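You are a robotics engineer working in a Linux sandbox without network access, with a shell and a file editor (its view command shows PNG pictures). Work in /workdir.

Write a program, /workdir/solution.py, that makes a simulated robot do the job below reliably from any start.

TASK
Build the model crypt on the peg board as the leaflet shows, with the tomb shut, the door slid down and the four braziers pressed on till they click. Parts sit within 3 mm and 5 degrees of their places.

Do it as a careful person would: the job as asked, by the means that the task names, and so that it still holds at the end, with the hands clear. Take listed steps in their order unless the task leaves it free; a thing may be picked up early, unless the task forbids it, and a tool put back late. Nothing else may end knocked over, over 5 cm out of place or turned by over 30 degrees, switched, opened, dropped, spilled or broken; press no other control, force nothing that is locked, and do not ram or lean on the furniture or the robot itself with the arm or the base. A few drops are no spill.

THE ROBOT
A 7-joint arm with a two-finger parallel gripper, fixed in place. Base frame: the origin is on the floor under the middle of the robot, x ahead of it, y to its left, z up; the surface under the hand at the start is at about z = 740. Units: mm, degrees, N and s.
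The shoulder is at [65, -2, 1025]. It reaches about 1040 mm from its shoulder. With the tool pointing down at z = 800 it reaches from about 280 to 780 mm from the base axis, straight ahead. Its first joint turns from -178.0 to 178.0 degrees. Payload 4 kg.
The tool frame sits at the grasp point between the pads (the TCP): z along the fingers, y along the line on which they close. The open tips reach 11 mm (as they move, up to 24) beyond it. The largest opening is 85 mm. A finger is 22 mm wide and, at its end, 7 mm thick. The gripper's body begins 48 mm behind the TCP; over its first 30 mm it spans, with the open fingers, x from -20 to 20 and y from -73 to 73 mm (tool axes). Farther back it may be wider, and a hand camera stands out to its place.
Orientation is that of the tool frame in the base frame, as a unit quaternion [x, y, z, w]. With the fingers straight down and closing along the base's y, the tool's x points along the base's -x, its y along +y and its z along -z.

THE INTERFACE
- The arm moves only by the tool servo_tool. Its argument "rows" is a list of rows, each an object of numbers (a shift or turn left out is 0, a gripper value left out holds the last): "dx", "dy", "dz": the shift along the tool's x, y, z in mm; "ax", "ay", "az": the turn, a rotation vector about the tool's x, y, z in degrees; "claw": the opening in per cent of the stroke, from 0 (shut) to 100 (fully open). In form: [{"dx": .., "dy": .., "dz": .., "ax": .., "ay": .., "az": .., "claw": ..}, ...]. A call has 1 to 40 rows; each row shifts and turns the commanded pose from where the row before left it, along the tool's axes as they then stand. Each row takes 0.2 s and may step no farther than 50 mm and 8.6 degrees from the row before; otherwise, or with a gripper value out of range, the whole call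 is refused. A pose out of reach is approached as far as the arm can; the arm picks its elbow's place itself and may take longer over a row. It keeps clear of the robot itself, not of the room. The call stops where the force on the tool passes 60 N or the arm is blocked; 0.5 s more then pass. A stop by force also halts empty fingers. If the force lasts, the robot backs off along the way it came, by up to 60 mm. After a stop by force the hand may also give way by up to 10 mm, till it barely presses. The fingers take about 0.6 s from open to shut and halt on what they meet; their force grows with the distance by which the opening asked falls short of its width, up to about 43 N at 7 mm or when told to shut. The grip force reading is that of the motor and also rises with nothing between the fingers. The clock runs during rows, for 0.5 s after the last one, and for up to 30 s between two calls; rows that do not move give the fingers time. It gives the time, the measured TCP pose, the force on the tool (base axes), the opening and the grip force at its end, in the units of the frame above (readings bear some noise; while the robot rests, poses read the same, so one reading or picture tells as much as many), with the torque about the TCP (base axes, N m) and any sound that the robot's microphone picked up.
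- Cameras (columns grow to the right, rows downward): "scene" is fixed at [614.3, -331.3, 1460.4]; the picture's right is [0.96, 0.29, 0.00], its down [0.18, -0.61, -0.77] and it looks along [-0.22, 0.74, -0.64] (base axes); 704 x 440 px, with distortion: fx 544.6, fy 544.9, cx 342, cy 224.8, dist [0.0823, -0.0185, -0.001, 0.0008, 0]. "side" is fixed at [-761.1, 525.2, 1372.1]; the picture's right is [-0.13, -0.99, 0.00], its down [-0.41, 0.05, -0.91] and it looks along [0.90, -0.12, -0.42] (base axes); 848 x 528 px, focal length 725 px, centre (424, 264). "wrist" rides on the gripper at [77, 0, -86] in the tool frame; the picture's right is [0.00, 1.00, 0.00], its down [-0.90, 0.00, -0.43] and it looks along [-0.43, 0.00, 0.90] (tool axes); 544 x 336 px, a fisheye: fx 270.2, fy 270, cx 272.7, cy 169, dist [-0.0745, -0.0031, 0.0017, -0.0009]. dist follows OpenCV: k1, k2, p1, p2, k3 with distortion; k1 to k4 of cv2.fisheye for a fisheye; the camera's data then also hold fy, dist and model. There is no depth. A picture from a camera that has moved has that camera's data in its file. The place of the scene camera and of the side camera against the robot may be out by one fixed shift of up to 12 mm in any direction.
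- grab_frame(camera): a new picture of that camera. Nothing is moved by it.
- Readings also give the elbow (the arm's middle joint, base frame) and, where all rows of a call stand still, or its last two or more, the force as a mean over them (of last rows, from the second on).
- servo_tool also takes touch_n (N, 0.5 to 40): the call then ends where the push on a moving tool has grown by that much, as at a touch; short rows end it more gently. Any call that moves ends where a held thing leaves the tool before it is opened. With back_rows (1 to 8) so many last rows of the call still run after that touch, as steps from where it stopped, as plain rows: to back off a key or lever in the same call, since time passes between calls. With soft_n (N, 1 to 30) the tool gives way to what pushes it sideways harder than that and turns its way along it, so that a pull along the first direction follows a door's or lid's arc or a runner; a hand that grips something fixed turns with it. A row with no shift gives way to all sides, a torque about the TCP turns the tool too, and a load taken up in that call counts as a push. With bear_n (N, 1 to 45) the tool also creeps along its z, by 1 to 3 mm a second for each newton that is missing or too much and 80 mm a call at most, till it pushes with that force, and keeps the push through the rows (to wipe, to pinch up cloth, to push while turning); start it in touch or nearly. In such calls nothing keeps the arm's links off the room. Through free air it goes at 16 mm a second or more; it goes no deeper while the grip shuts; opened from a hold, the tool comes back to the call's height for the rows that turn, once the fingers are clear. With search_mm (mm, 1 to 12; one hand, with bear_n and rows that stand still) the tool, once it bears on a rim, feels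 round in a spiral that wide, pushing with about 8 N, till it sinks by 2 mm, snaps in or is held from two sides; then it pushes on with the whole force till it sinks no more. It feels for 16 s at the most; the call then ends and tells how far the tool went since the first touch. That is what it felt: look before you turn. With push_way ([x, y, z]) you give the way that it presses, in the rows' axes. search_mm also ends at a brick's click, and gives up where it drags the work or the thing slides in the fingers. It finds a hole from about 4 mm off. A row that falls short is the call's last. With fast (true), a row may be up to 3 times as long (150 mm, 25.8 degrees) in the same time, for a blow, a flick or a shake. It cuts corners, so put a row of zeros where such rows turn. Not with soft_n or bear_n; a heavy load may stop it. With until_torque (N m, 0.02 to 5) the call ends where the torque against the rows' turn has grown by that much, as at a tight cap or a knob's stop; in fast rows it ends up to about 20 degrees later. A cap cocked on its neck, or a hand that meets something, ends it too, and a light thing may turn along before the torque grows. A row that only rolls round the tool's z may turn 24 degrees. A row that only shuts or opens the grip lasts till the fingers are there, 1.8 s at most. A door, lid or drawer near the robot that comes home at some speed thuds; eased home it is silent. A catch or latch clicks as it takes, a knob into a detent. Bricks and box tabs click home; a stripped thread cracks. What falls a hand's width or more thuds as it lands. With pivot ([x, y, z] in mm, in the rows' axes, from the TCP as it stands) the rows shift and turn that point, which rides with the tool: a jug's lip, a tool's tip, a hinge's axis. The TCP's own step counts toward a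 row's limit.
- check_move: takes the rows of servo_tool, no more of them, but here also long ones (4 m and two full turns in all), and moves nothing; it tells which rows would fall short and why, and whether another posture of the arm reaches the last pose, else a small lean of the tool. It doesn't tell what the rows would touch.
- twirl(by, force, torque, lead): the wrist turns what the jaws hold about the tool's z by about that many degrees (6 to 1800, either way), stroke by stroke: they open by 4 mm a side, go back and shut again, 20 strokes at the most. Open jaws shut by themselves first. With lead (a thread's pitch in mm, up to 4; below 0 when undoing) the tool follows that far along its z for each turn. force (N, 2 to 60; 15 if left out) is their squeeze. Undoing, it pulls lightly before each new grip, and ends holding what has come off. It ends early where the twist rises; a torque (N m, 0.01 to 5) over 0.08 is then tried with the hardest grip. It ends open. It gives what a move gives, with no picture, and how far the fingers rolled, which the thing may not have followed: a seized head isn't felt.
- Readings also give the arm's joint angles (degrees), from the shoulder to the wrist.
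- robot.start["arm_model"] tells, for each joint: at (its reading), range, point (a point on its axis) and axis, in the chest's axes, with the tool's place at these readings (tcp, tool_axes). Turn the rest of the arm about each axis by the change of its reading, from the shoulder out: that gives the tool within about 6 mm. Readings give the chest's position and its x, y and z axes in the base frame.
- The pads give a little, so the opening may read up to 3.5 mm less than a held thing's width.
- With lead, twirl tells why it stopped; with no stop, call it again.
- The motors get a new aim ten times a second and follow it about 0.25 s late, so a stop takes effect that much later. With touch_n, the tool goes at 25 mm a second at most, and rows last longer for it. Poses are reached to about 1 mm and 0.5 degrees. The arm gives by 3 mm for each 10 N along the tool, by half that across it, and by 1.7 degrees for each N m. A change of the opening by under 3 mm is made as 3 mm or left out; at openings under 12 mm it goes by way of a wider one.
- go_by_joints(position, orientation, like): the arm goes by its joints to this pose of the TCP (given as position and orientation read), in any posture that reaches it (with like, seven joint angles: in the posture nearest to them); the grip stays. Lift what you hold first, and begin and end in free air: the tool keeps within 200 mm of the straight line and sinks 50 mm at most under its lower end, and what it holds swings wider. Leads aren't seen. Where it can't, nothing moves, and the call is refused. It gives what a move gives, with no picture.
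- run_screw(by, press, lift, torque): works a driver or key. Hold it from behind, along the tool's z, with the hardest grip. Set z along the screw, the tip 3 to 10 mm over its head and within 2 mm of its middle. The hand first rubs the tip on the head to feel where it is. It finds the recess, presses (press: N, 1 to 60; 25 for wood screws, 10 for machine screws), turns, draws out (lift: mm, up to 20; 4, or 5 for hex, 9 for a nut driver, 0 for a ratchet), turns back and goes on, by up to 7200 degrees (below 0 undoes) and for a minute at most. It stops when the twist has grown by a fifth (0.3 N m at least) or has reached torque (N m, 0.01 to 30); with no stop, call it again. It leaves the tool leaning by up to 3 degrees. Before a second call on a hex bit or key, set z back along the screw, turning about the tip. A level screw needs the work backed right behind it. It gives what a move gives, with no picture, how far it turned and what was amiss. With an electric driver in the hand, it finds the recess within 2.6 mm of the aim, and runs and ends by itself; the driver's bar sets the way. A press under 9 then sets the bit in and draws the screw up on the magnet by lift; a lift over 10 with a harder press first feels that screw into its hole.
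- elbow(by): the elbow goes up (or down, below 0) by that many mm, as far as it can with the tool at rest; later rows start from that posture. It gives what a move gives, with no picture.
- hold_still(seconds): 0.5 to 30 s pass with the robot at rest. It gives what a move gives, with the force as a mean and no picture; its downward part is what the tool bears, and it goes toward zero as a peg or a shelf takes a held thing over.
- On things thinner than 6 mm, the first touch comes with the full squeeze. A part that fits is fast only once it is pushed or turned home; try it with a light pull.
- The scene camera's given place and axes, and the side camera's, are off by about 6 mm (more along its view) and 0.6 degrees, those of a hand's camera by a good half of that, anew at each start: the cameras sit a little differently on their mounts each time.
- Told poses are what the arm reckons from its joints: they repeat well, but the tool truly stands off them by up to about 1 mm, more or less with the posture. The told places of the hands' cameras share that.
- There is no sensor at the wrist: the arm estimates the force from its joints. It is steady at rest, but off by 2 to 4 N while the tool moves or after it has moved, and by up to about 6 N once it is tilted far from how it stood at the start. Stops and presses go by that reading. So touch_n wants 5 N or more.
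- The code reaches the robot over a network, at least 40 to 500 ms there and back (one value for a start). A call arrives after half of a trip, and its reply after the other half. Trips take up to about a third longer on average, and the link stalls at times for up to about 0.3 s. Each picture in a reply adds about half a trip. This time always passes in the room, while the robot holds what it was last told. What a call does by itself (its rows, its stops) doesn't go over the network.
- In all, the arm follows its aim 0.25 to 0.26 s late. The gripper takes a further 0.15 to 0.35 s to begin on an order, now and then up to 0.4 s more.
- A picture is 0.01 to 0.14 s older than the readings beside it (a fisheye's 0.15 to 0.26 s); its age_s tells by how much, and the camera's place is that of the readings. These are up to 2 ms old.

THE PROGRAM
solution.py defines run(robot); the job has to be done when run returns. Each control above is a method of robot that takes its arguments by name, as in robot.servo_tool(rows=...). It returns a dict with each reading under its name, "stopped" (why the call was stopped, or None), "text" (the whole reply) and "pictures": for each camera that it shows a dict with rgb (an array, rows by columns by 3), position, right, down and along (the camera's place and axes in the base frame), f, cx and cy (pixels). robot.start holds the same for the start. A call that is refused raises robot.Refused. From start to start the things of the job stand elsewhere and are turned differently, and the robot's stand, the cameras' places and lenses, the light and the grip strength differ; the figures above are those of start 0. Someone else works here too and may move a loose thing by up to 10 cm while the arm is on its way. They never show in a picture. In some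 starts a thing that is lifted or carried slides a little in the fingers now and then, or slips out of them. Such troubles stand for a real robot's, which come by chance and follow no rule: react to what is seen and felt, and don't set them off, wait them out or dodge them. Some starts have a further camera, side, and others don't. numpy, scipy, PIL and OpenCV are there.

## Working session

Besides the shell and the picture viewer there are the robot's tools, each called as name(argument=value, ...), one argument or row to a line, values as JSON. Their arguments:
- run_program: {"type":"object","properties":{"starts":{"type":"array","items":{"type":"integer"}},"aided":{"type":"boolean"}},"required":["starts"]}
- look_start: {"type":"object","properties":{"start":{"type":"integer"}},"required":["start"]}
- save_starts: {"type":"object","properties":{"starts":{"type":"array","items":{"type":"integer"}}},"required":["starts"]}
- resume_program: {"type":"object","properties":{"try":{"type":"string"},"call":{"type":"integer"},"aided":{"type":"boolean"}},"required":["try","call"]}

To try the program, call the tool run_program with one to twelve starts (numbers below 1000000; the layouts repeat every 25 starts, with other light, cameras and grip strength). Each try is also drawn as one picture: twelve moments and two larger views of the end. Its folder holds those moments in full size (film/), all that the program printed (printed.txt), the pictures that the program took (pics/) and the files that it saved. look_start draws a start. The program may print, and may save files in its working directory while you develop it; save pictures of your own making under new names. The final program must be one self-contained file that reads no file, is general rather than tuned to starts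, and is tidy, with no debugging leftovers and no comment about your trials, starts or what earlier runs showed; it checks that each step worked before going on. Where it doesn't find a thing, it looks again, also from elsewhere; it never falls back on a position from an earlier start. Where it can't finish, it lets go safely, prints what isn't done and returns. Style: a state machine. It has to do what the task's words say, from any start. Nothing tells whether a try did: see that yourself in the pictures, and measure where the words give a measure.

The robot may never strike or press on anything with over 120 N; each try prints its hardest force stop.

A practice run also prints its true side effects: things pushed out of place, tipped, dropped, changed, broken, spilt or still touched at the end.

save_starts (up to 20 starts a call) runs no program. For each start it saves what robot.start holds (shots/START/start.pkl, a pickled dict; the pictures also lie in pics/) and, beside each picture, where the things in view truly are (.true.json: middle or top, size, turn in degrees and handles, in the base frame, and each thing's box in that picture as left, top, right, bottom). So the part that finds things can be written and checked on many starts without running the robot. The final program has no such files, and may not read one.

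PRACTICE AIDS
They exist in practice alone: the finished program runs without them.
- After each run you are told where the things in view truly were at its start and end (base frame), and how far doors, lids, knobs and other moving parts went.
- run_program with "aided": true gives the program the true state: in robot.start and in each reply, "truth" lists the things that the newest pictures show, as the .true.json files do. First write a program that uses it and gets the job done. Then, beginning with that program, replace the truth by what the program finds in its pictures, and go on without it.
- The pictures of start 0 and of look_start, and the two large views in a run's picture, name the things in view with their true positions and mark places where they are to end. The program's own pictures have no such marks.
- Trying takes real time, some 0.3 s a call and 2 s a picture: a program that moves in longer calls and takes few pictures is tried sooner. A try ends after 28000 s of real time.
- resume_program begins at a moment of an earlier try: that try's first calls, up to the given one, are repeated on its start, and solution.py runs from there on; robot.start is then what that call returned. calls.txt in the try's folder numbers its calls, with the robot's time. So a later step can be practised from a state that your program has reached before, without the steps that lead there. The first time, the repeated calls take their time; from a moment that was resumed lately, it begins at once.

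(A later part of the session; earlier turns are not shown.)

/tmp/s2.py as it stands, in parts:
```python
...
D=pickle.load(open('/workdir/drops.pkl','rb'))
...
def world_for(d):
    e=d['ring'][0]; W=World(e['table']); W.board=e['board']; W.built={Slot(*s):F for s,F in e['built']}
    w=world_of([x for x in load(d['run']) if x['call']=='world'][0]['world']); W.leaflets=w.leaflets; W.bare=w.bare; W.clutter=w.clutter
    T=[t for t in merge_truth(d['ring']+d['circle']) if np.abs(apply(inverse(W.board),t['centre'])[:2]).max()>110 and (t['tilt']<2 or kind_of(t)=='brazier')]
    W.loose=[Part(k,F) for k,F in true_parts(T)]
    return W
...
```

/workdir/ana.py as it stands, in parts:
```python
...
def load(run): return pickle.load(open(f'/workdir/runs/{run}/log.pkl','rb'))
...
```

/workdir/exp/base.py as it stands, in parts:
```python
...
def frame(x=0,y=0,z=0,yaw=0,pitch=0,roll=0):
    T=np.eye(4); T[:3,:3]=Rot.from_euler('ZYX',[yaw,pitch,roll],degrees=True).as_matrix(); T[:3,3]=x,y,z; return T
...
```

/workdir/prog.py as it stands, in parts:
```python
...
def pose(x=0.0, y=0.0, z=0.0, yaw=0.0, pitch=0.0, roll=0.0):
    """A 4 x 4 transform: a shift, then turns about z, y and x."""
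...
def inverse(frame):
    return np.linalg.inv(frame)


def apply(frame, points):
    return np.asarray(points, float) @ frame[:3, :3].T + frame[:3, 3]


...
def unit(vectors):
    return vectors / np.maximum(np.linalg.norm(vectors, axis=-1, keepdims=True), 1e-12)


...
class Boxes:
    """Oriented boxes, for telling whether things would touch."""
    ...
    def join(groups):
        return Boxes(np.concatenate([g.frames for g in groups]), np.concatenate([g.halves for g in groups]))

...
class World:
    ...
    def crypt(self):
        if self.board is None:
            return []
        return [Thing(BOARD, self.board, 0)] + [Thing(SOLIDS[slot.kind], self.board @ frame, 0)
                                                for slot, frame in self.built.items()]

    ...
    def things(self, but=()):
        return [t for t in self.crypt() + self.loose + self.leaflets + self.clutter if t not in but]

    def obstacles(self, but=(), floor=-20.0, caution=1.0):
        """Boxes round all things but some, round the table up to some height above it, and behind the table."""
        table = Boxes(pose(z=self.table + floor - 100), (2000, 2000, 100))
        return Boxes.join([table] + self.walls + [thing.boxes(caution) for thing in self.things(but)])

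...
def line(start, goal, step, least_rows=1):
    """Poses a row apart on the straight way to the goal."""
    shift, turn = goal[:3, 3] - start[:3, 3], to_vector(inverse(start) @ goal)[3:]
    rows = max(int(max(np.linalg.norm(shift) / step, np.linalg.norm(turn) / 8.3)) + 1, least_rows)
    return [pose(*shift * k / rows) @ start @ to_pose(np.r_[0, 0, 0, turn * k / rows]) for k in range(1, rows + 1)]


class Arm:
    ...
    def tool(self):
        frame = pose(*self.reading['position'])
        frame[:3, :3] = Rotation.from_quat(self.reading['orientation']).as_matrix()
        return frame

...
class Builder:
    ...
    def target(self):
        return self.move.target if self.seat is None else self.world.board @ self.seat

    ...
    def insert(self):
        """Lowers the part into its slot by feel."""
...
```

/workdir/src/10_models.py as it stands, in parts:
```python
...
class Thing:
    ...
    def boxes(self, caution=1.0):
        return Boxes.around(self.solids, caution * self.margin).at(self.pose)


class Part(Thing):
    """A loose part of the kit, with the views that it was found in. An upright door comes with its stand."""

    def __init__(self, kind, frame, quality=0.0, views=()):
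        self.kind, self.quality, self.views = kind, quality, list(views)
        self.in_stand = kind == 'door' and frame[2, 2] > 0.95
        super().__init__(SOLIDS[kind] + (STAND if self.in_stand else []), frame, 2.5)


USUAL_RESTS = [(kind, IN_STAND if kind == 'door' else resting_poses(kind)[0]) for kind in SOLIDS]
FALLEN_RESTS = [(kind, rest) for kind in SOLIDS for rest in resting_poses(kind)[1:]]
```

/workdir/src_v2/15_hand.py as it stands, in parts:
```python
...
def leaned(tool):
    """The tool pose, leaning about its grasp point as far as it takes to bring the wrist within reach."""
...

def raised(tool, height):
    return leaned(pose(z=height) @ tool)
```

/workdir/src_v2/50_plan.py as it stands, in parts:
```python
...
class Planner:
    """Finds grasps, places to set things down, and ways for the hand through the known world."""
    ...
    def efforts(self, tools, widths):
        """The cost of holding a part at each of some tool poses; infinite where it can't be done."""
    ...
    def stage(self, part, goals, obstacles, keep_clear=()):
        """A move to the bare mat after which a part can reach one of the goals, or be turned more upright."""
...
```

```bash
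cd /workdir; cat src/47_stray.py src/50_plan.py src/60_arm.py
```

```text
# ---------------------------------------------------------------- finding a part that fell on other things

class Relief:
    """The heights that a ring of close views tells, against those that the known things would have.

    All is laid out as the first view sees it, on a grid of rays through the table 1 mm apart.
    """
    LEVELS = np.arange(0, 132, 2.0)

    def __init__(self, views, world, spot):
        self.table, self.origin = world.table, views[0].origin
        axis = np.arange(-170, 170, 1.0)
        x, y = np.meshgrid(spot[0] + axis, spot[1] + axis)
        self.ground = np.stack([x, y, np.full_like(x, self.table)], -1)
        self.rays = unit(self.ground - self.origin)
        pixels = views[0].project_grid(self.ground)
        colour, usable = View.sample(views[0].colour, pixels), View.sample(views[0].open, pixels) > 0.99
        self.likeness = {material: likeness(colour, material) for material in MATERIALS}

        self.known, explained = np.zeros(x.shape), np.float64(View.sample(views[0].into_mat, pixels) > -1)
        for thing in world.crypt() + world.loose:
            height, number = self.heights(thing.solids, thing.pose, self.rays)
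            for k, solid in enumerate(thing.solids):
                shown = (number == k) & (height > self.known)
                self.known[shown], explained[shown] = height[shown], self.likeness[solid.material][shown]
        for thing in world.leaflets:
            usable &= ~grown(self.heights(thing.solids, thing.pose, self.rays)[0] > 0, 16)
        self.likeness = {material: (like - explained) * usable for material, like in self.likeness.items()}

        costs = np.array([self.mismatch(views, level) for level in self.LEVELS])
        nearby = [self.known, cv2.dilate(self.known, np.ones((7, 7))), cv2.erode(self.known, np.ones((7, 7)))]
        known_cost = np.take_along_axis(costs, self.level(np.array(nearby)), 0).min(0)
        self.gains = np.clip((known_cost - costs) / (0.02 + 0.5 * costs.min(0)), -1, 1) * usable
        self.obstacles = Boxes.join([thing.boxes(0) for thing in world.crypt()])

    def level(self, heights):
        return np.clip(np.round(heights / 2), 0, len(self.LEVELS) - 1).astype(int)

    def points(self, height):
        return self.ground + (self.origin - self.ground) * (height / (self.origin[2] - self.table))

    def heights(self, solids, frame, rays):
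        """How high above the table each ray meets a posed thing (below zero for a miss), and on which solid."""
        depth, number = (c.reshape(rays.shape[:-1]) for c in cast(solids, frame, self.origin, rays.reshape(-1, 3)))
        return np.maximum(self.origin[2] + depth * rays[..., 2] - self.table, -1), number

    def mismatch(self, views, height):
        """How much the better half of the other views would differ from the first, if all lay at that height."""
        points, details = self.points(height), []
        for view in views:
            pixels = view.project_grid(points)
            colour = view.sample(view.colour, pixels)
            details.append((colour - 0.8 * cv2.blur(colour, (15, 15)), view.sample(view.open, pixels) > 0.99))
        costs = [cv2.GaussianBlur(np.where(shown, np.minimum(np.abs(detail - details[0][0]).sum(-1), 0.4), 0.3),
                                  (0, 0), 2) for detail, shown in details[1:]]
        return np.sort(costs, 0)[:len(costs) // 2].mean(0)

    def merit(self, kind, centre, step):
        """A function that tells how much better the views are explained with a part at some pose near a ray."""
        solids = SOLIDS[kind]
        corners = np.concatenate([solid.corners for solid in solids])
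        reach, area = int(np.linalg.norm(np.ptp(corners, axis=0))), ConvexHull(corners).area / 4
        rows, columns = (index[max(centre[0] - reach, 0):centre[0] + reach:step,
                               max(centre[1] - reach, 0):centre[1] + reach:step].ravel()
                         for index in np.indices(self.known.shape))
        rays, known, gains = self.rays[rows, columns], self.known[rows, columns], self.gains[:, rows, columns]
        colours = np.array([self.likeness[solid.material][rows, columns] for solid in solids])
        frames, halves = inverse(self.obstacles.frames), self.obstacles.halves

        def merit(frame):
            height, number = self.heights(solids, frame, rays)
            shown = np.flatnonzero(height > known)
            gain = gains[self.level(height[shown]), shown] + colours[number[shown], shown]
            points = apply(frame, corners)
            inside = halves[:, None] - np.abs(points @ frames[:, :3, :3].transpose(0, 2, 1) + frames[:, None, :3, 3])
            sunk = max(inside.min(2).max(), self.table - points[:, 2].min())
            return gain.sum() * step ** 2 / area - 0.05 * max(sunk - 1.5, 0)
        return merit

    def find(self, kind, random):
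        """The part of that kind that best explains what the known things don't; its quality tells how well."""
        solids = SOLIDS[kind]
        middle = pose(*np.mean([solid.centre for solid in solids], 0))
        size = np.linalg.norm(np.ptp(np.concatenate([solid.corners for solid in solids]), axis=0))
        gains = np.where(self.LEVELS[:, None, None] > self.known + 2, self.gains, 0)
        promise = np.maximum(gains.max(0) + np.max([self.likeness[solid.material] for solid in solids], 0), 0) ** 2
        centre = np.unravel_index(cv2.GaussianBlur(promise, (0, 0), size / 5).argmax(), promise.shape)
        near = np.hypot(*(index - at for index, at in zip(np.indices(promise.shape), centre))) < size / 3
        heights = self.LEVELS[gains.argmax(0)]
        place = np.average(self.points(heights[..., None])[near], 0, promise[near]) + size / 10 * self.rays[centre]

        states = [np.r_[place, turn] for turn in Rotation.random(240, random).as_rotvec(degrees=True)]
        frames = [to_pose(state) for state in states]
        for keep, rounds, stride, step in ((240, 25, 0.1, size / 14), (60, 60, 0.07, size / 20),
                                           (15, 120, 0.04, size / 30), (4, 200, 0.02, size / 50)):
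            merit = self.merit(kind, centre, round(step))
            found = [climb(lambda f: merit(f @ inverse(middle)), frame, stride * np.repeat([size, 150], 3), rounds,
                           random) for frame in frames[:keep]]
            found.sort(key=lambda pair: -pair[0])
            frames = [frame for _, frame in found]
        return Part(kind, frames[0] @ inverse(middle), found[0][0])


def climb(merit, frame, strides, rounds, random):
    """Improves a pose by random steps; returns its merit and the pose."""
    best = merit(frame)
    for _ in range(rounds):
        step = to_pose(random.normal(0, strides * random.uniform(0.2, 1)) * (random.random(6) < 0.6))
        trial = pose(*frame[:3, 3]) @ step @ pose(*-frame[:3, 3]) @ frame
        value = merit(trial)
        if value > best:
            best, frame = value, trial
    return best, frame


# ---------------------------------------------------------------- planning

RISE = 100.0         # the height over its place at which a part is carried
PLAY = 6.0           # the room between each open finger and the part
MOST_TILT = 55.0     # of the tool, from upright
TILTS = np.arange(-52.5, 53, 7.5)
SKEWS = (0, -15, 15, -30, 30)

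# Where a part can be pinched: a point, the turn of the closing line from the part's y, the width there,
# how far past the point the finger tips may go, and a cost for the less sure holds.
Site = namedtuple('Site', 'point yaw width depth cost')
BY_THE_BASE = [Site((0, 0, 9), yaw, 2 * EDGE, 7, 3) for yaw in (0, 90)]
SITES = {
    'floor': BY_THE_BASE,
    'wall': [Site((0, WALL_Y, 52), 0, 11, 13, 0), Site((0, WALL_Y, 50), 90, 50, 12, 1)] + BY_THE_BASE,
    'doorway': [Site((0, WALL_Y, 42), 90, 50, 12, 0)] + BY_THE_BASE
    + [Site((side * 20, WALL_Y, 42), 0, 11, 12, 3) for side in (-1, 1)],
    'corner': [Site((along, WALL_Y, 52), 0, 11, 13, along / 20) for along in (9, 15, 20)]
    + [Site((-WALL_Y, -along, 52), 90, 11, 13, along / 20) for along in (9, 15, 20)]
    + [Site((0, WALL_Y, 50), 90, 50, 12, 3), Site((-WALL_Y, 0, 50), 0, 50, 12, 3)] + BY_THE_BASE,
    'tomb': [Site((0, 0, 11), 90, 24, 8, 0), Site((0, 0, 11), 0, 42, 8, 0.5)],
    'lid': [Site((0, 0, 8), 90, 26, 5.5, 0), Site((0, 0, 8), 0, 44, 5.5, 0.5)],
    'door': [Site((0, 0, 46), 0, 11, 8, 0), Site((0, 0, 45), 90, 49, 3, 3)],
    'brazier': [Site((0, 0, 14), yaw, 18, 7, 0) for yaw in range(0, 180, 30)],
}
PAD_SPOTS = [(1.0, 0, 0.0), (1.0, 5, 0.3), (1.0, -5, 0.3), (0.7, 5, 0.8), (0.7, -5, 0.8), (0.55, 7, 1.6),
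             (0.55, -7, 1.6)]    # the share of a site's depth, the shift across the pads, the cost
LIKE_TURNS = {'tomb': (0, 180), 'lid': (0, 180), 'door': (0, 180), 'brazier': range(0, 360, 15)}

# The tool's pose in the part's frame, as the fingers come down and once they have shut and squared the part.
Grasp = namedtuple('Grasp', 'entry opening pose width cost')
Move = namedtuple('Move', 'cost part grasp target')


def seats(slot, board):
    """The poses that a part may have in its slot."""
    return [board @ pose(slot.x, slot.y, slot.z, slot.yaw + turn) for turn in LIKE_TURNS.get(slot.kind, [0])]


def grasps(part, skews):
    """All ways of pinching a part from above as it lies, with the fingers askew to it by the given angles."""
    for site in SITES[part.kind]:
        frame = pose(*site.point, yaw=site.yaw)
        up = part.pose[2, :3] @ frame[:3, :3]
        if abs(up[1]) < 0.2:
            frame = frame @ pose(pitch=np.degrees(np.arctan2(up[0], up[2])))
            for tilt, (share, shift, cost), turn in itertools.product(TILTS, PAD_SPOTS, (0, 180)):
                tool = pose(pitch=180 + tilt) @ pose(shift, 0, share * site.depth - tip_reach(site.width), turn)
                for skew in skews:
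                    opening = min(FULLY_OPEN, site.width + 2 * PLAY + 0.65 * abs(skew))
                    yield Grasp(frame @ pose(yaw=skew) @ tool, opening, frame @ tool, site.width,
                                site.cost + cost + (2 + abs(skew) / 10) * bool(skew))


class Planner:
    """Finds grasps, places to set things down, and ways for the hand through the known world."""

    def __init__(self, world):
        self.world = world

    def efforts(self, tools, widths):
        """The cost of holding a part at each of some tool poses; infinite where it can't be done."""
        tilt = np.degrees(np.arccos(np.clip(-tools[:, 2, 2], -1, 1)))
        lowest = tools[:, 2, 3].copy()
        for width in set(widths):
            lowest[widths == width] += (tools[widths == width, 2, :3] @ hand_corners(width).T).min(1)
        good = (tilt < MOST_TILT) & (np.abs(tools[:, 2, 1]) < 0.2) & (lowest > self.world.table + 1.5)
        return np.where(good, strain(tools) + (tilt / 25) ** 1.5, np.inf)

    @staticmethod
    def descent(tool, opening, width):
        """The room that the hand takes up as it comes down to a tool pose and shuts; None if out of reach."""
        way = np.array([raised(tool, height) for height in (0, 12, 25, 45, 70, RISE)])
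        if np.isinf(strain(way)).any() or distance(way[2], tool)[1] > 0.1:
            return None
        return Boxes.join([hand_boxes(width).at(tool), hand_boxes(opening).at(way), hand_boxes(FULLY_OPEN).at(way[-1])])

    def crowding(self, tool, opening, width, obstacles):
        """The cost of coming down to a tool pose between obstacles; infinite where the hand would touch them."""
        hand = self.descent(tool, opening, width)
        gap = hand.gap(obstacles) if hand else 0
        return 3 * (1 - gap / 10) ** 2 if gap >= 1 else np.inf

    def moves(self, part, targets, obstacles, skews=(0,)):
        """Ways of taking a part to the target poses, the cheapest first and one to each."""
        options = list(grasps(part, skews))
        if not options or not targets:
            return
        entries, _, tools, widths, costs = map(np.array, zip(*options))
        costs = costs + self.efforts(part.pose @ entries, widths)
        usable = np.isfinite(costs)
        if not usable.any():
            return
        options = list(itertools.compress(options, usable))
        costs = costs[usable] + [self.efforts(target @ tools[usable], widths[usable]) for target in targets]
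        own = Boxes.around(part.solids)

        @functools.lru_cache(maxsize=None)
        def picking(k):
            grasp = options[k]
            if hand_boxes(grasp.opening).at(grasp.entry).gap(own) < 2.5:
                return np.inf
            return self.crowding(part.pose @ grasp.entry, grasp.opening, grasp.width, obstacles)

        found, given = {}, set()
        for number in np.argsort(costs, axis=None)[:np.isfinite(costs).sum()]:
            t, k = divmod(int(number), len(options))
            for ready in sorted(found, key=lambda ready: found[ready].cost):
                if found[ready].cost <= costs[t, k] + 0.1:
                    given.add(ready)
                    yield found.pop(ready)
            bound = found[t].cost if t in found else np.inf
            if t not in given and costs[t, k] + picking(k) < bound:
                grasp = options[k]
                cost = costs[t, k] + picking(k) \
                    + self.crowding(targets[t] @ grasp.pose, grasp.width + 2 * PLAY, grasp.width, obstacles)
                if cost < bound:
                    found[t] = Move(cost, part, grasp, targets[t])
        yield from sorted(found.values(), key=lambda move: move.cost)

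    def free_spots(self, part, keep_clear=()):
        """A few spots on the bare mat, within easy reach, where there is room to set a part down."""
        world = self.world
        free = world.bare.copy()
        for thing in world.things(but=[part]):
            free &= footprint(thing.solids, thing.pose, free.shape) == 0
        room = CELL * cv2.distanceTransform(np.uint8(free), cv2.DIST_L2, 5)
        places = MAP_CORNER + CELL * np.moveaxis(np.indices(free.shape)[::-1], 0, -1)
        radius = np.linalg.norm(places - SHOULDER[:2], axis=-1)
        merit = np.minimum(room, 80) - 0.12 * np.abs(radius - 480) \
            - 0.02 * np.linalg.norm(places - world.board[:2, 3], axis=-1)
        merit[(room < 45) | (radius < 320) | (radius > 700)] = -np.inf
        for other in keep_clear:
            merit[np.linalg.norm(places - other.place[:2], axis=-1) < 200] = -np.inf
        spots = []
        while len(spots) < 3 and np.isfinite(merit.max()):
            spots.append(places[np.unravel_index(merit.argmax(), merit.shape)])
            merit[np.linalg.norm(places - spots[-1], axis=-1) < 80] = -np.inf
        return spots

    def rests(self, kind, spots):
        """Lists of the poses in which a part can be left at the spots, the most upright rests first."""
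        rests = resting_poses(kind)
        rests = rests[:1] if kind == 'brazier' else rests[kind == 'door':]
        middles = [apply(rest, np.mean([solid.centre for solid in SOLIDS[kind]], 0)) for rest in rests]
        choices = [[pose(x, y, self.world.table, yaw) @ pose(*-middle[:2]) @ rest
                    for x, y in spots for yaw in range(0, 360, 30)] for rest, middle in zip(rests, middles)]
        return sorted(filter(None, choices), key=lambda poses: -poses[0][2, 2])

    def stage(self, part, goals, obstacles, keep_clear=()):
        """A move to the bare mat after which a part can reach one of the goals, or be turned more upright."""
        choices = self.rests(part.kind, self.free_spots(part, keep_clear))
        for targets in choices:
            better = [frame for frames in choices for frame in frames if frame[2, 2] > targets[0][2, 2] + 0.3]
            for move in self.moves(part, targets, obstacles, SKEWS):
                staged = Part(part.kind, move.target)
                if not goals or any(next(self.moves(staged, then, obstacles), None) for then in (goals, better)):
                    return move
        return None

    def make_room(self, part, goals, caution, keep_clear=()):
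        """A move that takes away a loose part which keeps the hand from another."""
        world = self.world
        move = self.stage(part, goals, world.obstacles(world.loose, caution=caution), keep_clear)
        if move is None or len(keep_clear) > 2:
            return None
        hand = self.descent(part.pose @ move.grasp.entry, move.grasp.opening, move.grasp.width)
        keep_clear = (*keep_clear, part)
        for other in world.loose:
            if other not in keep_clear and not other.in_stand and hand.gap(other.boxes(caution)) < 1:
                return self.stage(other, [], world.obstacles([other], caution=caution), keep_clear) \
                    or self.make_room(other, [], caution, keep_clear)
        return None

    def parking(self, part, grasp):
        """A pose in which a held part can be left as it lay before: on the open mat, or else where it came from."""
        lying, obstacles = pose(*-part.place[:2]) @ part.pose, self.world.obstacles()
        spots = [] if part.in_stand else self.free_spots(part)
        targets = [pose(x, y, yaw=yaw) @ lying for x, y in spots for yaw in range(0, 360, 30)]
        costs = [self.efforts(np.array([target @ grasp.pose]), np.array([grasp.width]))[0]
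                 + self.crowding(target @ grasp.pose, grasp.width + 2 * PLAY, grasp.width, obstacles)
                 for target in targets]
        return targets[np.argmin(costs)] if np.isfinite(costs).any() else part.pose

    def next_move(self, slot):
        """The next move toward filling a slot, and whether it leads into that slot; None if there is none."""
        goals = seats(slot, self.world.board)
        parts = [part for part in self.world.loose if part.kind == slot.kind]
        for caution in (1.0, 0.2):
            obstacles = {part: self.world.obstacles([part], caution=caution) for part in parts}
            for direct, find in ((True, lambda part: next(self.moves(part, goals, obstacles[part]), None)),
                                 (False, lambda part: self.stage(part, goals, obstacles[part])),
                                 (False, lambda part: self.make_room(part, goals, caution))):
                moves = list(filter(None, map(find, parts)))
                if moves:
                    return min(moves, key=lambda move: move.cost), direct
        return None, False

    def route(self, start, goal, boxes):
        """Tool poses that lead the boxes round the hand from one pose to another, clear of all things."""
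        obstacles = self.world.obstacles(floor=80)
        wanted = min(15, boxes.at([start, goal]).gap(obstacles, 20) - 2)

        def vias(tool):
            inward = around_shoulder(430, bearing(tool[:3, 3]), self.world.table + 320) - tool[:3, 3]
            return [[], [raised(tool, 60)], [raised(tool, 150)], [raised(tool, 40), leaned(pose(*inward) @ tool)]]

        ways = [sweep([start] + first + last[::-1] + [goal]) for first in vias(start) for last in vias(goal)]
        best, best_gap = None, -np.inf
        for way in sorted(ways, key=len):
            gap = boxes.at(way).gap(obstacles, 20)
            if gap >= wanted:
                return way
            if gap > best_gap:
                best, best_gap = way, gap
        return best


def sweep(stations):
    """Tool poses a row apart that lead through the stations as the joints would."""
    way = []
    for start, goal in zip(stations, stations[1:]):
        first, last = joints_for(start), joints_for(goal)
        fine = [tool_pose(first + share * (last - first)) for share in np.linspace(0, 1, 9)]
        rows = 8 * max(max(np.divide(distance(a, b), (38, 7.5))) for a, b in zip(fine, fine[1:]))
        way += [tool_pose(first + share * (last - first)) for share in np.linspace(0, 1, int(rows) + 2)[1:-1]]
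        way.append(goal)
    return way


# ---------------------------------------------------------------- moving

GUARD = 10.0    # the push at which a move near things ends


class Blocked(Exception):
    """The hand met something where the way should be free, or can't get there."""


class Dropped(Exception):
    """The part has left the fingers."""


def line(start, goal, step, least_rows=1):
    """Poses a row apart on the straight way to the goal."""
    shift, turn = goal[:3, 3] - start[:3, 3], to_vector(inverse(start) @ goal)[3:]
    rows = max(int(max(np.linalg.norm(shift) / step, np.linalg.norm(turn) / 8.3)) + 1, least_rows)
    return [pose(*shift * k / rows) @ start @ to_pose(np.r_[0, 0, 0, turn * k / rows]) for k in range(1, rows + 1)]


class Arm:
    """The robot's controls, in terms of tool poses."""

    def __init__(self, robot):
        self.robot, self.reading = robot, robot.start
        self.aim = self.tool           # the commanded pose, from which the rows count
        self.mount = inverse(self.tool) @ camera_pose(robot.start['pictures']['wrist'])
        self.correction = np.eye(4)    # of the camera on its mount
        self.load = None               # the width of what the fingers hold
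        self.shut = self.clicked = False

    @property
    def tool(self):
        frame = pose(*self.reading['position'])
        frame[:3, :3] = Rotation.from_quat(self.reading['orientation']).as_matrix()
        return frame

    @property
    def opening(self):
        return self.reading['gripper_width']

    @property
    def elbow_swing(self):
        """How far the elbow has drifted out of the upright plane in which the planner has it."""
        return abs(self.reading['joint angles'][2])

    def take(self, reading, aim=None):
        """Notes a reply. The aim is drawn toward the measured pose, so that its errors don't add up."""
        self.reading = reading
        self.aim = self.tool if aim is None or reading['stopped'] else line(aim, self.tool, np.inf, 2)[0]
        self.clicked |= any(sound in str(reading.get('heard')) for sound in ('snap', 'click'))
        if self.load and (self.opening < self.load / 2 or 'left the tool' in str(reading['stopped'])):
            self.load = None
            raise Dropped()

    def look(self):
        picture = self.robot.grab_frame(camera='wrist')['pictures']['wrist']
        return View(picture, camera_pose(picture) @ inverse(self.mount), round(self.opening), self.correction)

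    def follow(self, stations, step=48.0, opening=None, **options):
        """Leads the tool through the stations; tells whether nothing stopped it."""
        way = [self.aim]
        for station in stations:
            way += line(way[-1], station, step)
        way += [way[-1]] * 2
        rows = [dict(zip(('dx', 'dy', 'dz', 'ax', 'ay', 'az'), map(float, to_vector(inverse(a) @ b))))
                for a, b in zip(way, way[1:])]
        if opening is not None:
            rows[0]['claw'], self.shut = 100 * min(opening / FULLY_OPEN, 1.0), opening == 0
        for first in range(0, len(rows), 40):
            self.take(self.robot.servo_tool(rows=rows[first:first + 40], **options), way[min(first + 40, len(rows))])
            if self.reading['stopped']:
                return False
        return True

    def travel(self, stations, **options):
        """Leads the tool through free air."""
        if not self.follow(stations, **options):
            raise Blocked()

    def settle(self, goal):
        """Takes the tool the last bit of the way to a pose."""
        for _ in range(3):
            if max(distance(self.tool, goal)) < 0.8:
                return
            self.travel([goal], step=5, touch_n=GUARD)
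        if max(distance(self.tool, goal)) > 2:
            raise Blocked()

    def take_posture(self, goal):
        """Goes by the joints to a pose high above the table, in the posture that the planner reckons with."""
        joints = np.insert(joints_for(goal), 2, 0)
        self.take(self.robot.go_by_joints(position=goal[:3, 3].tolist(), like=joints.tolist(),
                                          orientation=Rotation.from_matrix(goal[:3, :3]).as_quat().tolist()))

    def set_fingers(self, opening):
        self.load = None
        self.follow([], opening=opening)

    def grip(self, width):
        """Shuts the fingers; tells whether they hold something of that width."""
        self.set_fingers(0)
        self.load = width if abs(self.opening - width) < 3 else None
        return self.load is not None

    def pinches_something(self):
        """Lets the fingers come to rest; tells whether they squeeze anything."""
        self.follow([])
        return self.shut and self.opening > 3

    def feel_down(self, depth, force, step=1.5):
        """Lowers the tool till it meets that force, by the depth at most; tells whether it met it."""
        return not self.follow([pose(z=-depth) @ self.aim], step, touch_n=force)

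    def feel_round(self, reach, force):
        """Bears down and circles till the part sinks, then pushes it home."""
        self.follow([], bear_n=force, search_mm=reach, push_way=(-self.tool[2, :3]).tolist())
        self.aim = self.tool
```

```bash
cd /workdir; cat exp_drop.py; echo ------; cat mkdrops.py; echo ------; cat /tmp/s2.py; echo ------; cat tail.py spies.py; echo -----; cat build.py
```

```text
# ---- practice experiment: let parts fall over the board and photograph them
_FIRST = {474: 0, 423: 1, 451: 2, 257: 4, 369: 6, 457: 8, 201: 11, 303: 12}
_carry = Builder.carry
_left = [3]
def _exp(self):
    x = self.arm.robot.start['position'][0]
    first = _FIRST[min(_FIRST, key=lambda k: abs(k - x))]
    if self.seat is None or SLOTS.index(self.slot) < first:
        return _carry(self)
    rng = np.random.default_rng(int(x) + self.arm.robot.n)
    board = self.world.board
    hover = raised(self.target() @ self.hold, RISE)
    off = (board[:2, 3] - self.target()[:2, 3]) * rng.uniform(0, 0.8) + rng.uniform(-18, 18, 2)
    self.go_to(leaned(pose(*off, 5) @ hover))
    _STATE[0] = 'fall'
    self.arm.set_fingers(FULLY_OPEN)
    obstacles = self.world.obstacles()
    _STATE[0] = 'ring'
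    for k in range(9):
        r = 70 * (k > 0)
        eye = board[:3, 3] + pose(yaw=bearing(board[:3, 3]) + 45 * k)[:3, :3] @ [r, 0, 265]
        goal = leaned(looking(eye, 0))
        _say('gap', k, hand_boxes(FULLY_OPEN).at(goal).gap(obstacles, 40), strain(goal))
        if np.isfinite(strain(goal)) and hand_boxes(FULLY_OPEN).at(goal).gap(obstacles, 20) > 15:
            self.go_to(goal); self.arm.look()
    _STATE[0] = 'circle'
    self.circle(board)
    _left[0] -= 1
    SLOTS.remove(self.slot)
    return State.CHOOSE if _left[0] else State.DONE
Builder.carry = _exp
------
from ana import *
out=[]
for run in sorted(os.listdir('runs')):
    if not os.path.exists(f'runs/{run}/log.pkl') or run[:3]<'018': continue
    L=load(run); cur=None; last=None
    for e in L:
        if e['state']=='fall' and last!='fall': cur=dict(run=run,ring=[],circle=[]); out.append(cur)
        if e['call']=='grab_frame' and e['state'] in('ring','circle'): cur[e['state']].append(e)
        last=e['state']
for k,d in enumerate(out):
    e=d['ring'][0]; B=e['board']; d['kind']=e['kind']
    T=[t for t in merge_truth(d['ring']+d['circle']) if np.abs(apply(inverse(B),t['centre'])[:2]).max()<150]
    seats_=[(s[0],apply(B@F,[0,0,MID[s[0]]])) for s,F in e['built']]
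    d['strays']=[t for t in T if not any(kk==kind_of(t) and np.linalg.norm(c-t['centre'])<4 for kk,c in seats_) and (t['tilt']>2 and kind_of(t)!='brazier' or np.abs(apply(inverse(B),t['centre'])[:2]).max()<105)]
    print(k,d['run'][4:],e['kind'],len(d['ring']),len(e['built']),[(kind_of(t),apply(inverse(B),t['centre']).round().tolist(),t['tilt']) for t in d['strays']])
pickle.dump(out,open('drops.pkl','wb'))
ims=[]
for k,d in enumerate(out):
    e=d['ring'][0]; im=cv2.resize(draw(view_of(e),[],e['board'][:3,3],135),(266,266),interpolation=cv2.INTER_AREA); cv2.putText(im,f"{k} {e['kind']}",(3,20),0,0.6,(0,0,255),2); ims.append(im)
sheet(ims,6)
------
import sys; sys.path.insert(0,'/workdir')
from ana import *
D=pickle.load(open('/workdir/drops.pkl','rb'))
CASES=[(0,'lid'),(2,'wall'),(3,'floor'),(4,'tomb'),(8,'doorway'),(9,'doorway'),(10,'corner'),(11,'doorway'),(12,'door'),(13,'brazier'),(16,'brazier'),(17,'brazier'),(18,'tomb'),(19,'lid'),(14,'brazier'),(11,'corner')]
def world_for(d):
    e=d['ring'][0]; W=World(e['table']); W.board=e['board']; W.built={Slot(*s):F for s,F in e['built']}
    w=world_of([x for x in load(d['run']) if x['call']=='world'][0]['world']); W.leaflets=w.leaflets; W.bare=w.bare; W.clutter=w.clutter
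    T=[t for t in merge_truth(d['ring']+d['circle']) if np.abs(apply(inverse(W.board),t['centre'])[:2]).max()>110 and (t['tilt']<2 or kind_of(t)=='brazier')]
    W.loose=[Part(k,F) for k,F in true_parts(T)]
    return W
def outline(v,p,at):
    im=draw(v,[],at,55); c=v.project(at); h=int(55*270/np.linalg.norm(at-v.origin)); k=200/h
    for s in p.solids:
        r=v.project(apply(p.pose,s.rim(apply(inverse(p.pose),v.origin),1.0)[0])); cv2.polylines(im,[np.int32((r-c)*k+200)],True,(0,0,255),1,cv2.LINE_AA)
    return cv2.resize(im,(200,200),interpolation=cv2.INTER_AREA)
if __name__=='__main__':
  half=int(sys.argv[1]); ims=[]; res={}
  for k,kind in CASES[half::2]:
    d=D[k]; W=world_for(d); V=[view_of(e) for e in d['ring']]; W.follow_board(V[:3])
    t=time.time(); R=Relief(V,W,W.board[:3,3]); t1=time.time(); p=R.find(kind,np.random.default_rng(0))
    c=apply(p.pose,[0,0,MID[kind]]); T=[x for x in merge_truth(d['ring']+d['circle']) if kind_of(x)==kind]; x=min(T,key=lambda x:np.linalg.norm(x['centre']-c)) if T else None
    print(k,kind,'%.0f+%.0fs q %.2f'%(t1-t,time.time()-t1,p.quality),x and ((c-x['centre']).round(1),round(np.degrees(np.arccos(p.pose[2,2]))),x['tilt']),flush=True)
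    ims+=[outline(V[0],p,p.place),outline(V[4],p,p.place)]; res[k,kind]=p.pose
  sheet(ims,8,f'/workdir/v/h{half}.png'); pickle.dump(res,open(f'/tmp/res{half}.pkl','wb'))
------


# ======================= DEV TAIL =======================
import pickle, time, traceback, copy
np.set_printoptions(precision=2, suppress=True, linewidth=200)
_LOG = []; _TXT = []; _B = [None]; _STATE = ['']
def _say(*a):
    _TXT.append(' '.join(str(x) for x in a))
class _Robot:
    def __init__(s, robot): s._r = robot; s.start = robot.start; s.Refused = robot.Refused; s.n = 0
    def __getattr__(s, name):
        f = getattr(s._r, name)
        def g(**kw):
            b = _B[0]; s.n += 1
            r = f(**kw)
            rec = dict(aim=b.arm.aim.copy(), n=s.n, state=_STATE[0], call=name, kw={k: v for k, v in kw.items() if k != 'rows'}, nrows=len(kw.get('rows', ())), r={k: v for k, v in r.items() if k not in ('text', 'pictures')})
            if name == 'grab_frame':
                rec.update(mount=b.arm.mount, reading={k: v for k, v in b.arm.reading.items() if k not in ('text', 'pictures', 'truth')}, pic=r['pictures'][kw['camera']], corr=b.arm.correction.copy(), board=copy.copy(b.world.board), hold=copy.copy(b.hold), load=b.arm.load, slot=b.slot and tuple(b.slot), seat=b.seat, table=b.world.table,
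                           kind=b.move and b.move.part.kind, part=b.move and b.move.part.pose.copy(), grasp=b.move and tuple(b.move.grasp), target=b.move and b.move.target, built=[(tuple(k), v) for k, v in b.world.built.items()])
            _LOG.append(rec)
            if name != 'grab_frame' and (r['stopped'] or r.get('heard') or 'search_mm' in kw):
                e = ''
                if b.arm.load and b.seat is not None:
                    T = pose(*r['position']); T[:3, :3] = Rotation.from_quat(r['orientation']).as_matrix()
                    D = inverse(b.world.board @ b.seat) @ T @ inverse(b.hold); e = to_vector(D).round(1)
                _say('     ', s.n, rec['kw'].keys() - {'push_way', 'position', 'orientation', 'like'} or '', e, 'F', np.round(r.get('mean force', r['contact_force']), 0), 'w', r['gripper_width'], (r['stopped'] or '').replace('stopped in row', 'r').replace('the force on the tool changed by as much as was asked', 'touch').replace('it sank and bears again, or is held from two sides', 'sank').split('; the commanded')[0][:110], r.get('heard', ''))
            return r
        return g
def _wrap(name):
    f = getattr(Builder, name)
    def g(self):
        _STATE[0] = name; t = time.process_time()
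        try:
            out = f(self)
        except Exception as e:
            _say(self.arm.robot.n, name, 'RAISED', type(e).__name__, [f'{x.name}:{x.lineno}' for x in traceback.extract_tb(e.__traceback__)][1:], e); raise
        x = ''
        if name == 'choose' and self.move and self.slot:
            T = self.move.part.pose @ self.move.grasp.entry
            x = f"{SLOTS.index(self.slot)} {self.move.part.kind} {'direct' if self.seat is not None else 'STAGE'} cost {self.move.cost:.1f} w {self.move.grasp.width} tilt {np.degrees(np.arccos(-T[2, 2])):.0f} at {self.move.part.place.round()}"
        if name in ('survey', 'find_board') and self.world.board is not None:
            x = f"board {self.world.board[:3, 3]} {np.degrees(np.arctan2(self.world.board[1, 0], self.world.board[0, 0])):.2f} loose {len(self.world.loose)} missing {dict(self.world.missing())}"
            _LOG.append(dict(state=name, call='world', world=dict(table=self.world.table, board=self.world.board.copy(), loose=[(p.kind, p.pose.copy(), p.quality) for p in self.world.loose], bare=np.packbits(self.world.bare), other=[([s.corners for s in t.solids], t.pose, t.margin) for t in self.world.leaflets + self.world.clutter], nleaf=len(self.world.leaflets))))
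        _say(self.arm.robot.n, f"t{self.arm.reading['t']:.0f}", name, '->', out.name, f'({time.process_time() - t:.1f}s)', 'j3 %.0f' % self.arm.reading['joint angles'][2], x)
        return out
    setattr(Builder, name, g)
for _s in State:
    if _s is not State.DONE: _wrap(_s.name.lower())
def _spy(owner, name, show):
    f = getattr(owner, name) if owner else globals()[name]
    def g(*a, **k):
        out = f(*a, **k); t = show(out, *a, **k)
        if t: _say('      ~', name, t)
        return out
    setattr(owner, name, g) if owner else globals().__setitem__(name, g)
exec(SPIES) if 'SPIES' in globals() else None
def run(robot):
    b = _B[0] = Builder(_Robot(robot))
    try:
        b.run()
    except Exception:
        print(traceback.format_exc()[-600:])
    finally:
        open('log.txt', 'w').write('\n'.join(_TXT) + '\n'); pickle.dump(_LOG, open('log.pkl', 'wb'))
        print('t', b.arm.reading['t'], 'surveys', b.surveys, 'tries', sum(b.tries.values()), 'mishaps', b.mishaps)
_spy(None, 'seen_closely', lambda o, v, p, k: 'none' if not o else (lambda d: (o.kind != p.kind or d[0] > 3 or d[1] > 6) and f'{p.kind} -> {o.kind} moved {np.round(d, 1)}')(distance(p.pose, o.pose)))
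_spy(World, 'disturbed', lambda o, *a: o and 'True')
_spy(World, 'follow_board', lambda o, *a: not o and 'False!')
_spy(World, 'presence', lambda o, *a: ' '.join(f"{s.kind[:2]}{p:.2f}{'!' * int(p < (0.5 if s.kind in TILES else 0.15))}" for s, p in o.items()))
_spy(Appearance, 'follow', lambda o, s, v, g, w, z: (lambda m: o[1] - m > 0.2 and f'{m:.2f} -> {o[1]:.2f} {to_vector(inverse(o[0]) @ g).round(1)}')(s.match(v, v.tool @ inverse(g))))
-----
import glob, sys
src=''.join(open(f).read() for f in sorted(glob.glob('/workdir/src/*.py'))).rstrip()+'\n'
if 'final' not in sys.argv:
    src+=open('/workdir/tail.py').read().replace("exec(SPIES) if 'SPIES' in globals() else None",open('/workdir/spies.py').read())
open('/workdir/solution.py','w').write(src)
```

```bash
cd /workdir; cat ana.py dev.py brief.py; ls runs; df -h . | tail -1
```

```text
from dev import *
import os
def load(run): return pickle.load(open(f'/workdir/runs/{run}/log.pkl','rb'))
def tool_at(e): return camera_pose(e['pic'])@inverse(e['mount']) if 'mount' in e else tool_of(e['reading'])
def view_of(e): return View(e['pic'],tool_at(e),round(e['reading']['gripper_width']),e['corr'])
def pics(L,state=None): return [e for e in L if e['call']=='grab_frame' and (state is None or e['state']==state)]
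def truth_of(e):
    T=e['r'].get('truth') or []
    return T['things'] if isinstance(T,dict) else T
def kind_of(t):
    k=[v for n,v in KIND.items() if n in t['name']]; return k[0] if k else None
MID={'floor':9,'wall':31.5,'doorway':26.5,'corner':37,'tomb':9,'lid':6.5,'door':25,'brazier':14.5}
def true_offset(e,frame):
    """true centre of the part of e's kind, in the given believed frame, less the nominal; tilt, yaw difference"""
    c=apply(frame,[0,0,MID[e['kind']]]); T=[t for t in truth_of(e) if kind_of(t)==e['kind']]
    if not T: return None
    t=min(T,key=lambda t:np.linalg.norm(t['centre']-c))
    return np.r_[t['centre']-c,t['tilt']-np.degrees(np.arccos(np.clip(frame[2,2],-1,1))),(t['yaw']-yaw_of(frame)+90)%180-90]
def held(e): return tool_at(e)@inverse(e['hold'])
def crypt_solids(e):
    return BOARD+[Solid(apply(F,s.corners),s.material) for sl,F in e['built'] for s in SOLIDS[sl[0]]]
def world_of(w,built=()):
    W=World(w['table']); W.board=w['board']; W.loose=[Part(k,P,q) for k,P,q in w['loose']]
    W.bare=np.unpackbits(w['bare'])[:MAP_SIZE**2].reshape(MAP_SIZE,MAP_SIZE)>0
    o=[Thing([Solid(c,'stone') for c in cs],P,m) for cs,P,m in w['other']]; W.leaflets,W.clutter=o[:w['nleaf']],o[w['nleaf']:]
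    W.built={Slot(*s):F for s,F in built}; return W
def world_before(L,e):
    k=[i for i,x in enumerate(L) if x is e][0]
    return world_of([x for x in L[:k] if x['call']=='world'][-1]['world'],e['built'])
def surveys(L):
    out=[];cur=[]
    for e in L:
        if e['call']=='grab_frame' and e['state']=='survey': cur.append(e)
        if e['call']=='world' and cur: out.append(cur); cur=[]
    return out
def merge_truth(P):
    out=[]
    for e in P:
        for x in truth_of(e):
            if kind_of(x) and not any(x['name']==y['name'] and np.linalg.norm(np.subtract(x['centre'],y['centre']))<8 for y in out): out.append(x)
    return out
"""dev helpers: load the concatenated program as a module"""
import glob, types, pickle, json, sys, time
import numpy as np, cv2
np.set_printoptions(precision=2,suppress=True,linewidth=200)
src=''.join(open(f).read() for f in sorted(glob.glob('/workdir/src/*.py')))
open('/workdir/prog.py','w').write(src.rstrip()+'\n')
from prog import *
import prog
def tool_of(r):
    T=pose(*r['position']); T[:3,:3]=Rotation.from_quat(r['orientation']).as_matrix(); return T
def logviews(path,corr=np.eye(4)):
    return [(n,View(c,tool_of(r),r['gripper_width'],corr)) for n,c,r in pickle.load(open(path,'rb')) if c.get('model')=='fisheye']
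def draw(view,items,centre,half=60,zoom=4,reach=3):
    """crop round a 3D point, with outlines (red) and found edges (yellow)"""
    c=view.project(centre); h=int(half*270/np.linalg.norm(np.asarray(centre)-view.origin)); n=zoom*100; k=n/(2*h)
    M=np.float32([[k,0,n/2-k*c[0]],[0,k,n/2-k*c[1]]])
    im=cv2.warpAffine(np.uint8(np.clip(view.rgb[...,::-1]*(0.6+0.4*view.open[...,None])*1.15,0,255)),M,(n,n),flags=cv2.INTER_CUBIC)
    for solids,frame in items:
        p,px,nm=view.outline(solids,frame,2.0)
        if not len(p): continue
        o,_=view.mat_edges(px,nm,reach)
        for q,d,e in zip(px,nm,o):
            cv2.circle(im,tuple(np.int32((M@[*q,1])*8)),8,(0,0,255),-1,cv2.LINE_AA,3)
            if np.isfinite(e): cv2.circle(im,tuple(np.int32((M@[*(q+e*d),1])*8)),8,(0,255,255),-1,cv2.LINE_AA,3)
    return im
def sheet(ims,cols,path='/workdir/v/a.png'):
    ims=list(ims)+[np.zeros_like(ims[0])]*(-len(ims)%cols)
    cv2.imwrite(path,np.vstack([np.hstack(ims[i:i+cols]) for i in range(0,len(ims),cols)]))
def yaw_of(T): return np.degrees(np.arctan2(T[1,0],T[0,0]))
KIND={'floor':'floor','wall':'wall','doorway':'doorway','corner':'corner','model tomb':'tomb','lid':'lid','plank':'door','brazier':'brazier'}
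def true_parts(T):
    out=[]
    for t in T:
        k=[v for n,v in KIND.items() if n in t['name']]
        if not k: continue
        k=k[0]; x,y,z=t['centre']
        P=pose(x,y,749,t['yaw']+180)@pose(pitch=84)@pose(z=-14.5) if k=='brazier' else pose(x,y,744 if k=='door' else 740,t['yaw'])
        out.append((k,P))
    return out
def world_picture(W,n=780):
    im=np.zeros(W.bare.shape+(3,),np.uint8); im[W.bare]=(0,80,0)
    for L,c in ((W.leaflets,(200,200,200)),(W.crypt(),(128,128,128)),(W.clutter,None),(W.loose,(255,200,0))):
        for p in L:
            h=p.solids[0].half[2]*2; S=[block((0,200),p.solids[0].corners[[0,1],1],(0,1))] if L is W.leaflets else p.solids
            im[footprint(S,p.pose,W.bare.shape)>0]=c or ((80,160,200) if h<7 else (0,0,255) if h>90 else (255,0,255))
    return cv2.resize(im[::-1],(n,n),interpolation=cv2.INTER_AREA)
def _rgb(v):
    g=v.colour[...,2]+np.log(MAT_COLOUR[1]+8); return np.float32(np.exp(np.stack([v.colour[...,0]+g,g,v.colour[...,1]+g],-1))-8)
View.rgb=property(_rgb)
import sys,re
# print only what is unusual in the logs
for run in sys.argv[1:]:
    print('==',run); last=None
    for l in open(f'/workdir/runs/{run}/log.txt'):
        l=l.rstrip()
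        if ' choose -> APPROACH' in l: last=re.sub(r' t\d+ choose -> APPROACH \(.*?\) j3 -?\d+','',l); continue
        odd=('RAISED' in l or 'SURVEY' in l or 'survey ->' in l or 'find_board' in l or '~ follow' in l or '~ seen' in l or '~ presence' in l or 'PUT_ASIDE' in l or 'press -> ' in l and 'RELEASE' not in l or 'disturbed' in l or 'insert -> CARRY' in l or 'recover' in l or 'approach -> CHOOSE' in l or '!' in l
             or (l.startswith('      ') and not l.strip().startswith('~') and not re.search(r'r \d+: (touch|sank)',l) and 'snap' not in l))
        if odd:
            if last: print('  ['+last+']'); last=None
            print(re.sub(r' j3 -?\d+','',l.strip())[:210])
003_start0
004_start0
005_start0
006_start0
007_start0
008_start0
009_start0
010_start0
011_start1
011_start11
011_start2
011_start20
011_start21
011_start3
011_start5
011_start8
012_start0
013_start0
014_start1
014_start10
014_start3
014_start4
014_start6
014_start7
014_start8
014_start9
015_start7
016_start12
016_start13
016_start14
016_start15
016_start16
016_start17
016_start18
016_start19
016_start2
016_start22
016_start23
016_start24
017_start12
017_start13
017_start14
017_start15
017_start16
017_start17
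017_start18
017_start19
018_start11
018_start2
018_start20
018_start21
018_start22
018_start23
018_start24
018_start5
019_start22
020_start22
/dev/vda        252G  5.5G   76G   7% /
```

```bash
cd /workdir; cp -r src src_v3; python - <<'E'
import re
def sub(f,a,b,n=1):
    s=open(f).read(); assert s.count(a)>=1,(f,a); open(f,'w').write(s.replace(a,b) if n==0 else s.replace(a,b,n))
sub('src/10_models.py','''    """A loose part of the kit, with the views that it was found in. An upright door comes with its stand."""

    def __init__(self, kind, frame, quality=0.0, views=()):
        self.kind, self.quality, self.views = kind, quality, list(views)
        self.in_stand = kind == 'door' and frame[2, 2] > 0.95
''','''    """A loose part of the kit, with the views that it was found in.

    An upright door comes with its stand. A stray is a part that has fallen on or against other things.
    """

    def __init__(self, kind, frame, quality=0.0, views=(), stray=False):
        self.kind, self.quality, self.views, self.stray = kind, quality, list(views), stray
        self.in_stand = kind == 'door' and frame[2, 2] > 0.95 and not stray
''')
sub('src/15_hand.py','''def raised(tool, height):
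    return leaned(pose(z=height) @ tool)
''','''def raised(tool, height):
    """The tool pose drawn back as steeply upward as it can be with no shift along the closing line."""
    return leaned(pose(*height * unit([0, 0, 1] - tool[2, 1] * tool[:3, 1])) @ tool)
''')
sub('src/50_plan.py','''TILTS = np''','''LEVEL, ASLANT = 0.2, 0.7    # how steep the closing line may be as a rule, and for taking up a stray
TILTS = np''')
sub('src/50_plan.py','''        if abs(up[1]) < 0.2:''','''        if abs(up[1]) < (ASLANT if part.stray else LEVEL):''')
sub('src/50_plan.py','''    def efforts(self, tools, widths):''','''    def efforts(self, tools, widths, steepest=LEVEL):''')
sub('src/50_plan.py','''(np.abs(tools[:, 2, 1]) < 0.2)''','''(np.abs(tools[:, 2, 1]) < steepest)''')
sub('src/50_plan.py','''self.efforts(part.pose @ entries, widths)''','''self.efforts(part.pose @ entries, widths, ASLANT if part.stray else LEVEL)''')
E
cat > /tmp/p1.py <<'E'
import sys; sys.path.insert(0,'/tmp'); sys.path.insert(0,'/workdir')
from s2 import *
res={**pickle.load(open('/tmp/res0.pkl','rb')),**pickle.load(open('/tmp/res1.pkl','rb'))}
for (k,kind),F in sorted(res.items()):
    d=D[k]; W=world_for(d); p=Part(kind,F,stray=True)
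    W.clutter=[t for t in W.clutter]; W.loose=[q for q in W.loose if np.linalg.norm(q.place-p.place)>25]+[p]
    P=Planner(W); t=time.time(); m=None
    for c in (1,0.2):
        m=m or P.stage(p,[],W.obstacles([p],caution=c))
    o=''
    if m:
        T=p.pose@m.grasp.entry; o=f'cost {m.cost:.1f} w {m.grasp.width} tilt {np.degrees(np.arccos(-T[2,2])):.0f} slant {T[2,1]:.2f} rest {m.target[2,2]:.2f}'
    print(k,kind,apply(inverse(W.board),p.place).round(),'up',F[2,:3].round(2),'gap %.1f'%p.boxes(0).gap(Boxes.join([Boxes(pose(z=W.table-100),(2000,2000,100))]+[t.boxes(0) for t in W.crypt()])),'%.0fs'%(time.time()-t),o,flush=True)
E
python /tmp/p1.py
```

```text
0 lid [-40. -13.   8.] up [-0.01 -0.08 -1.  ] gap -1.9 4s 
2 wall [-118.  -13.    7.] up [ 0.01 -1.   -0.01] gap -0.2 0s cost 3.4 w 50.8 tilt 0 slant -0.01 rest -0.01
3 floor [-10. -17.  14.] up [-0.    0.14  0.99] gap 1.9 0s cost 4.3 w 50.8 tilt 8 slant -0.00 rest 1.00
4 tomb [ 35. -34.  18.] up [-0.78  0.23 -0.58] gap -1.3 1s cost 4.2 w 42 tilt 26 slant -0.23 rest 0.00
8 doorway [147.  36.  10.] up [-0.02 -0.15  0.99] gap -1.3 0s cost 0.2 w 50 tilt 8 slant 0.02 rest 1.00
9 doorway [-14. -84.  20.] up [-0.27 -0.96 -0.03] gap 1.5 0s cost 10.1 w 50.8 tilt 54 slant -0.27 rest 1.00
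10 corner [-114.   80.   10.] up [-0.01 -0.96 -0.28] gap -0.7 1s cost 0.8 w 11 tilt 8 slant 0.01 rest -0.00
11 corner [-12. -46.  25.] up [-0.02 -0.99  0.15] gap -6.9 1s cost 5.5 w 11 tilt 30 slant 0.02 rest 1.00
11 doorway [ -6. -65.  30.] up [ 0.02 -0.23  0.97] gap 0.5 0s cost 0.3 w 50 tilt 8 slant 0.02 rest 1.00
12 door [ 13. -32.  35.] up [0.98 0.   0.22] gap 1.4 0s cost 1.2 w 11 tilt 8 slant -0.00 rest 0.22
13 brazier [-27. -19.  22.] up [0.97 0.1  0.21] gap -0.8 0s 
14 brazier [-27. -19.  21.] up [-0.28  0.94  0.18] gap -2.9 0s 
16 brazier [33. 46. 22.] up [-0.95 -0.13  0.29] gap -2.3 2s 
17 brazier [ 30. -55.  27.] up [-0.31 -0.6   0.74] gap -6.4 1s 
18 tomb [88. -8. 10.] up [ 0.09 -0.1  -0.99] gap -1.4 1s cost 2.9 w 24 tilt 5 slant 0.09 rest -1.00
19 lid [88. -8. 12.] up [-0.07 -0.01 -1.  ] gap 5.1 1s cost 12.5 w 26 tilt 36 slant 0.06 rest 0.00
```

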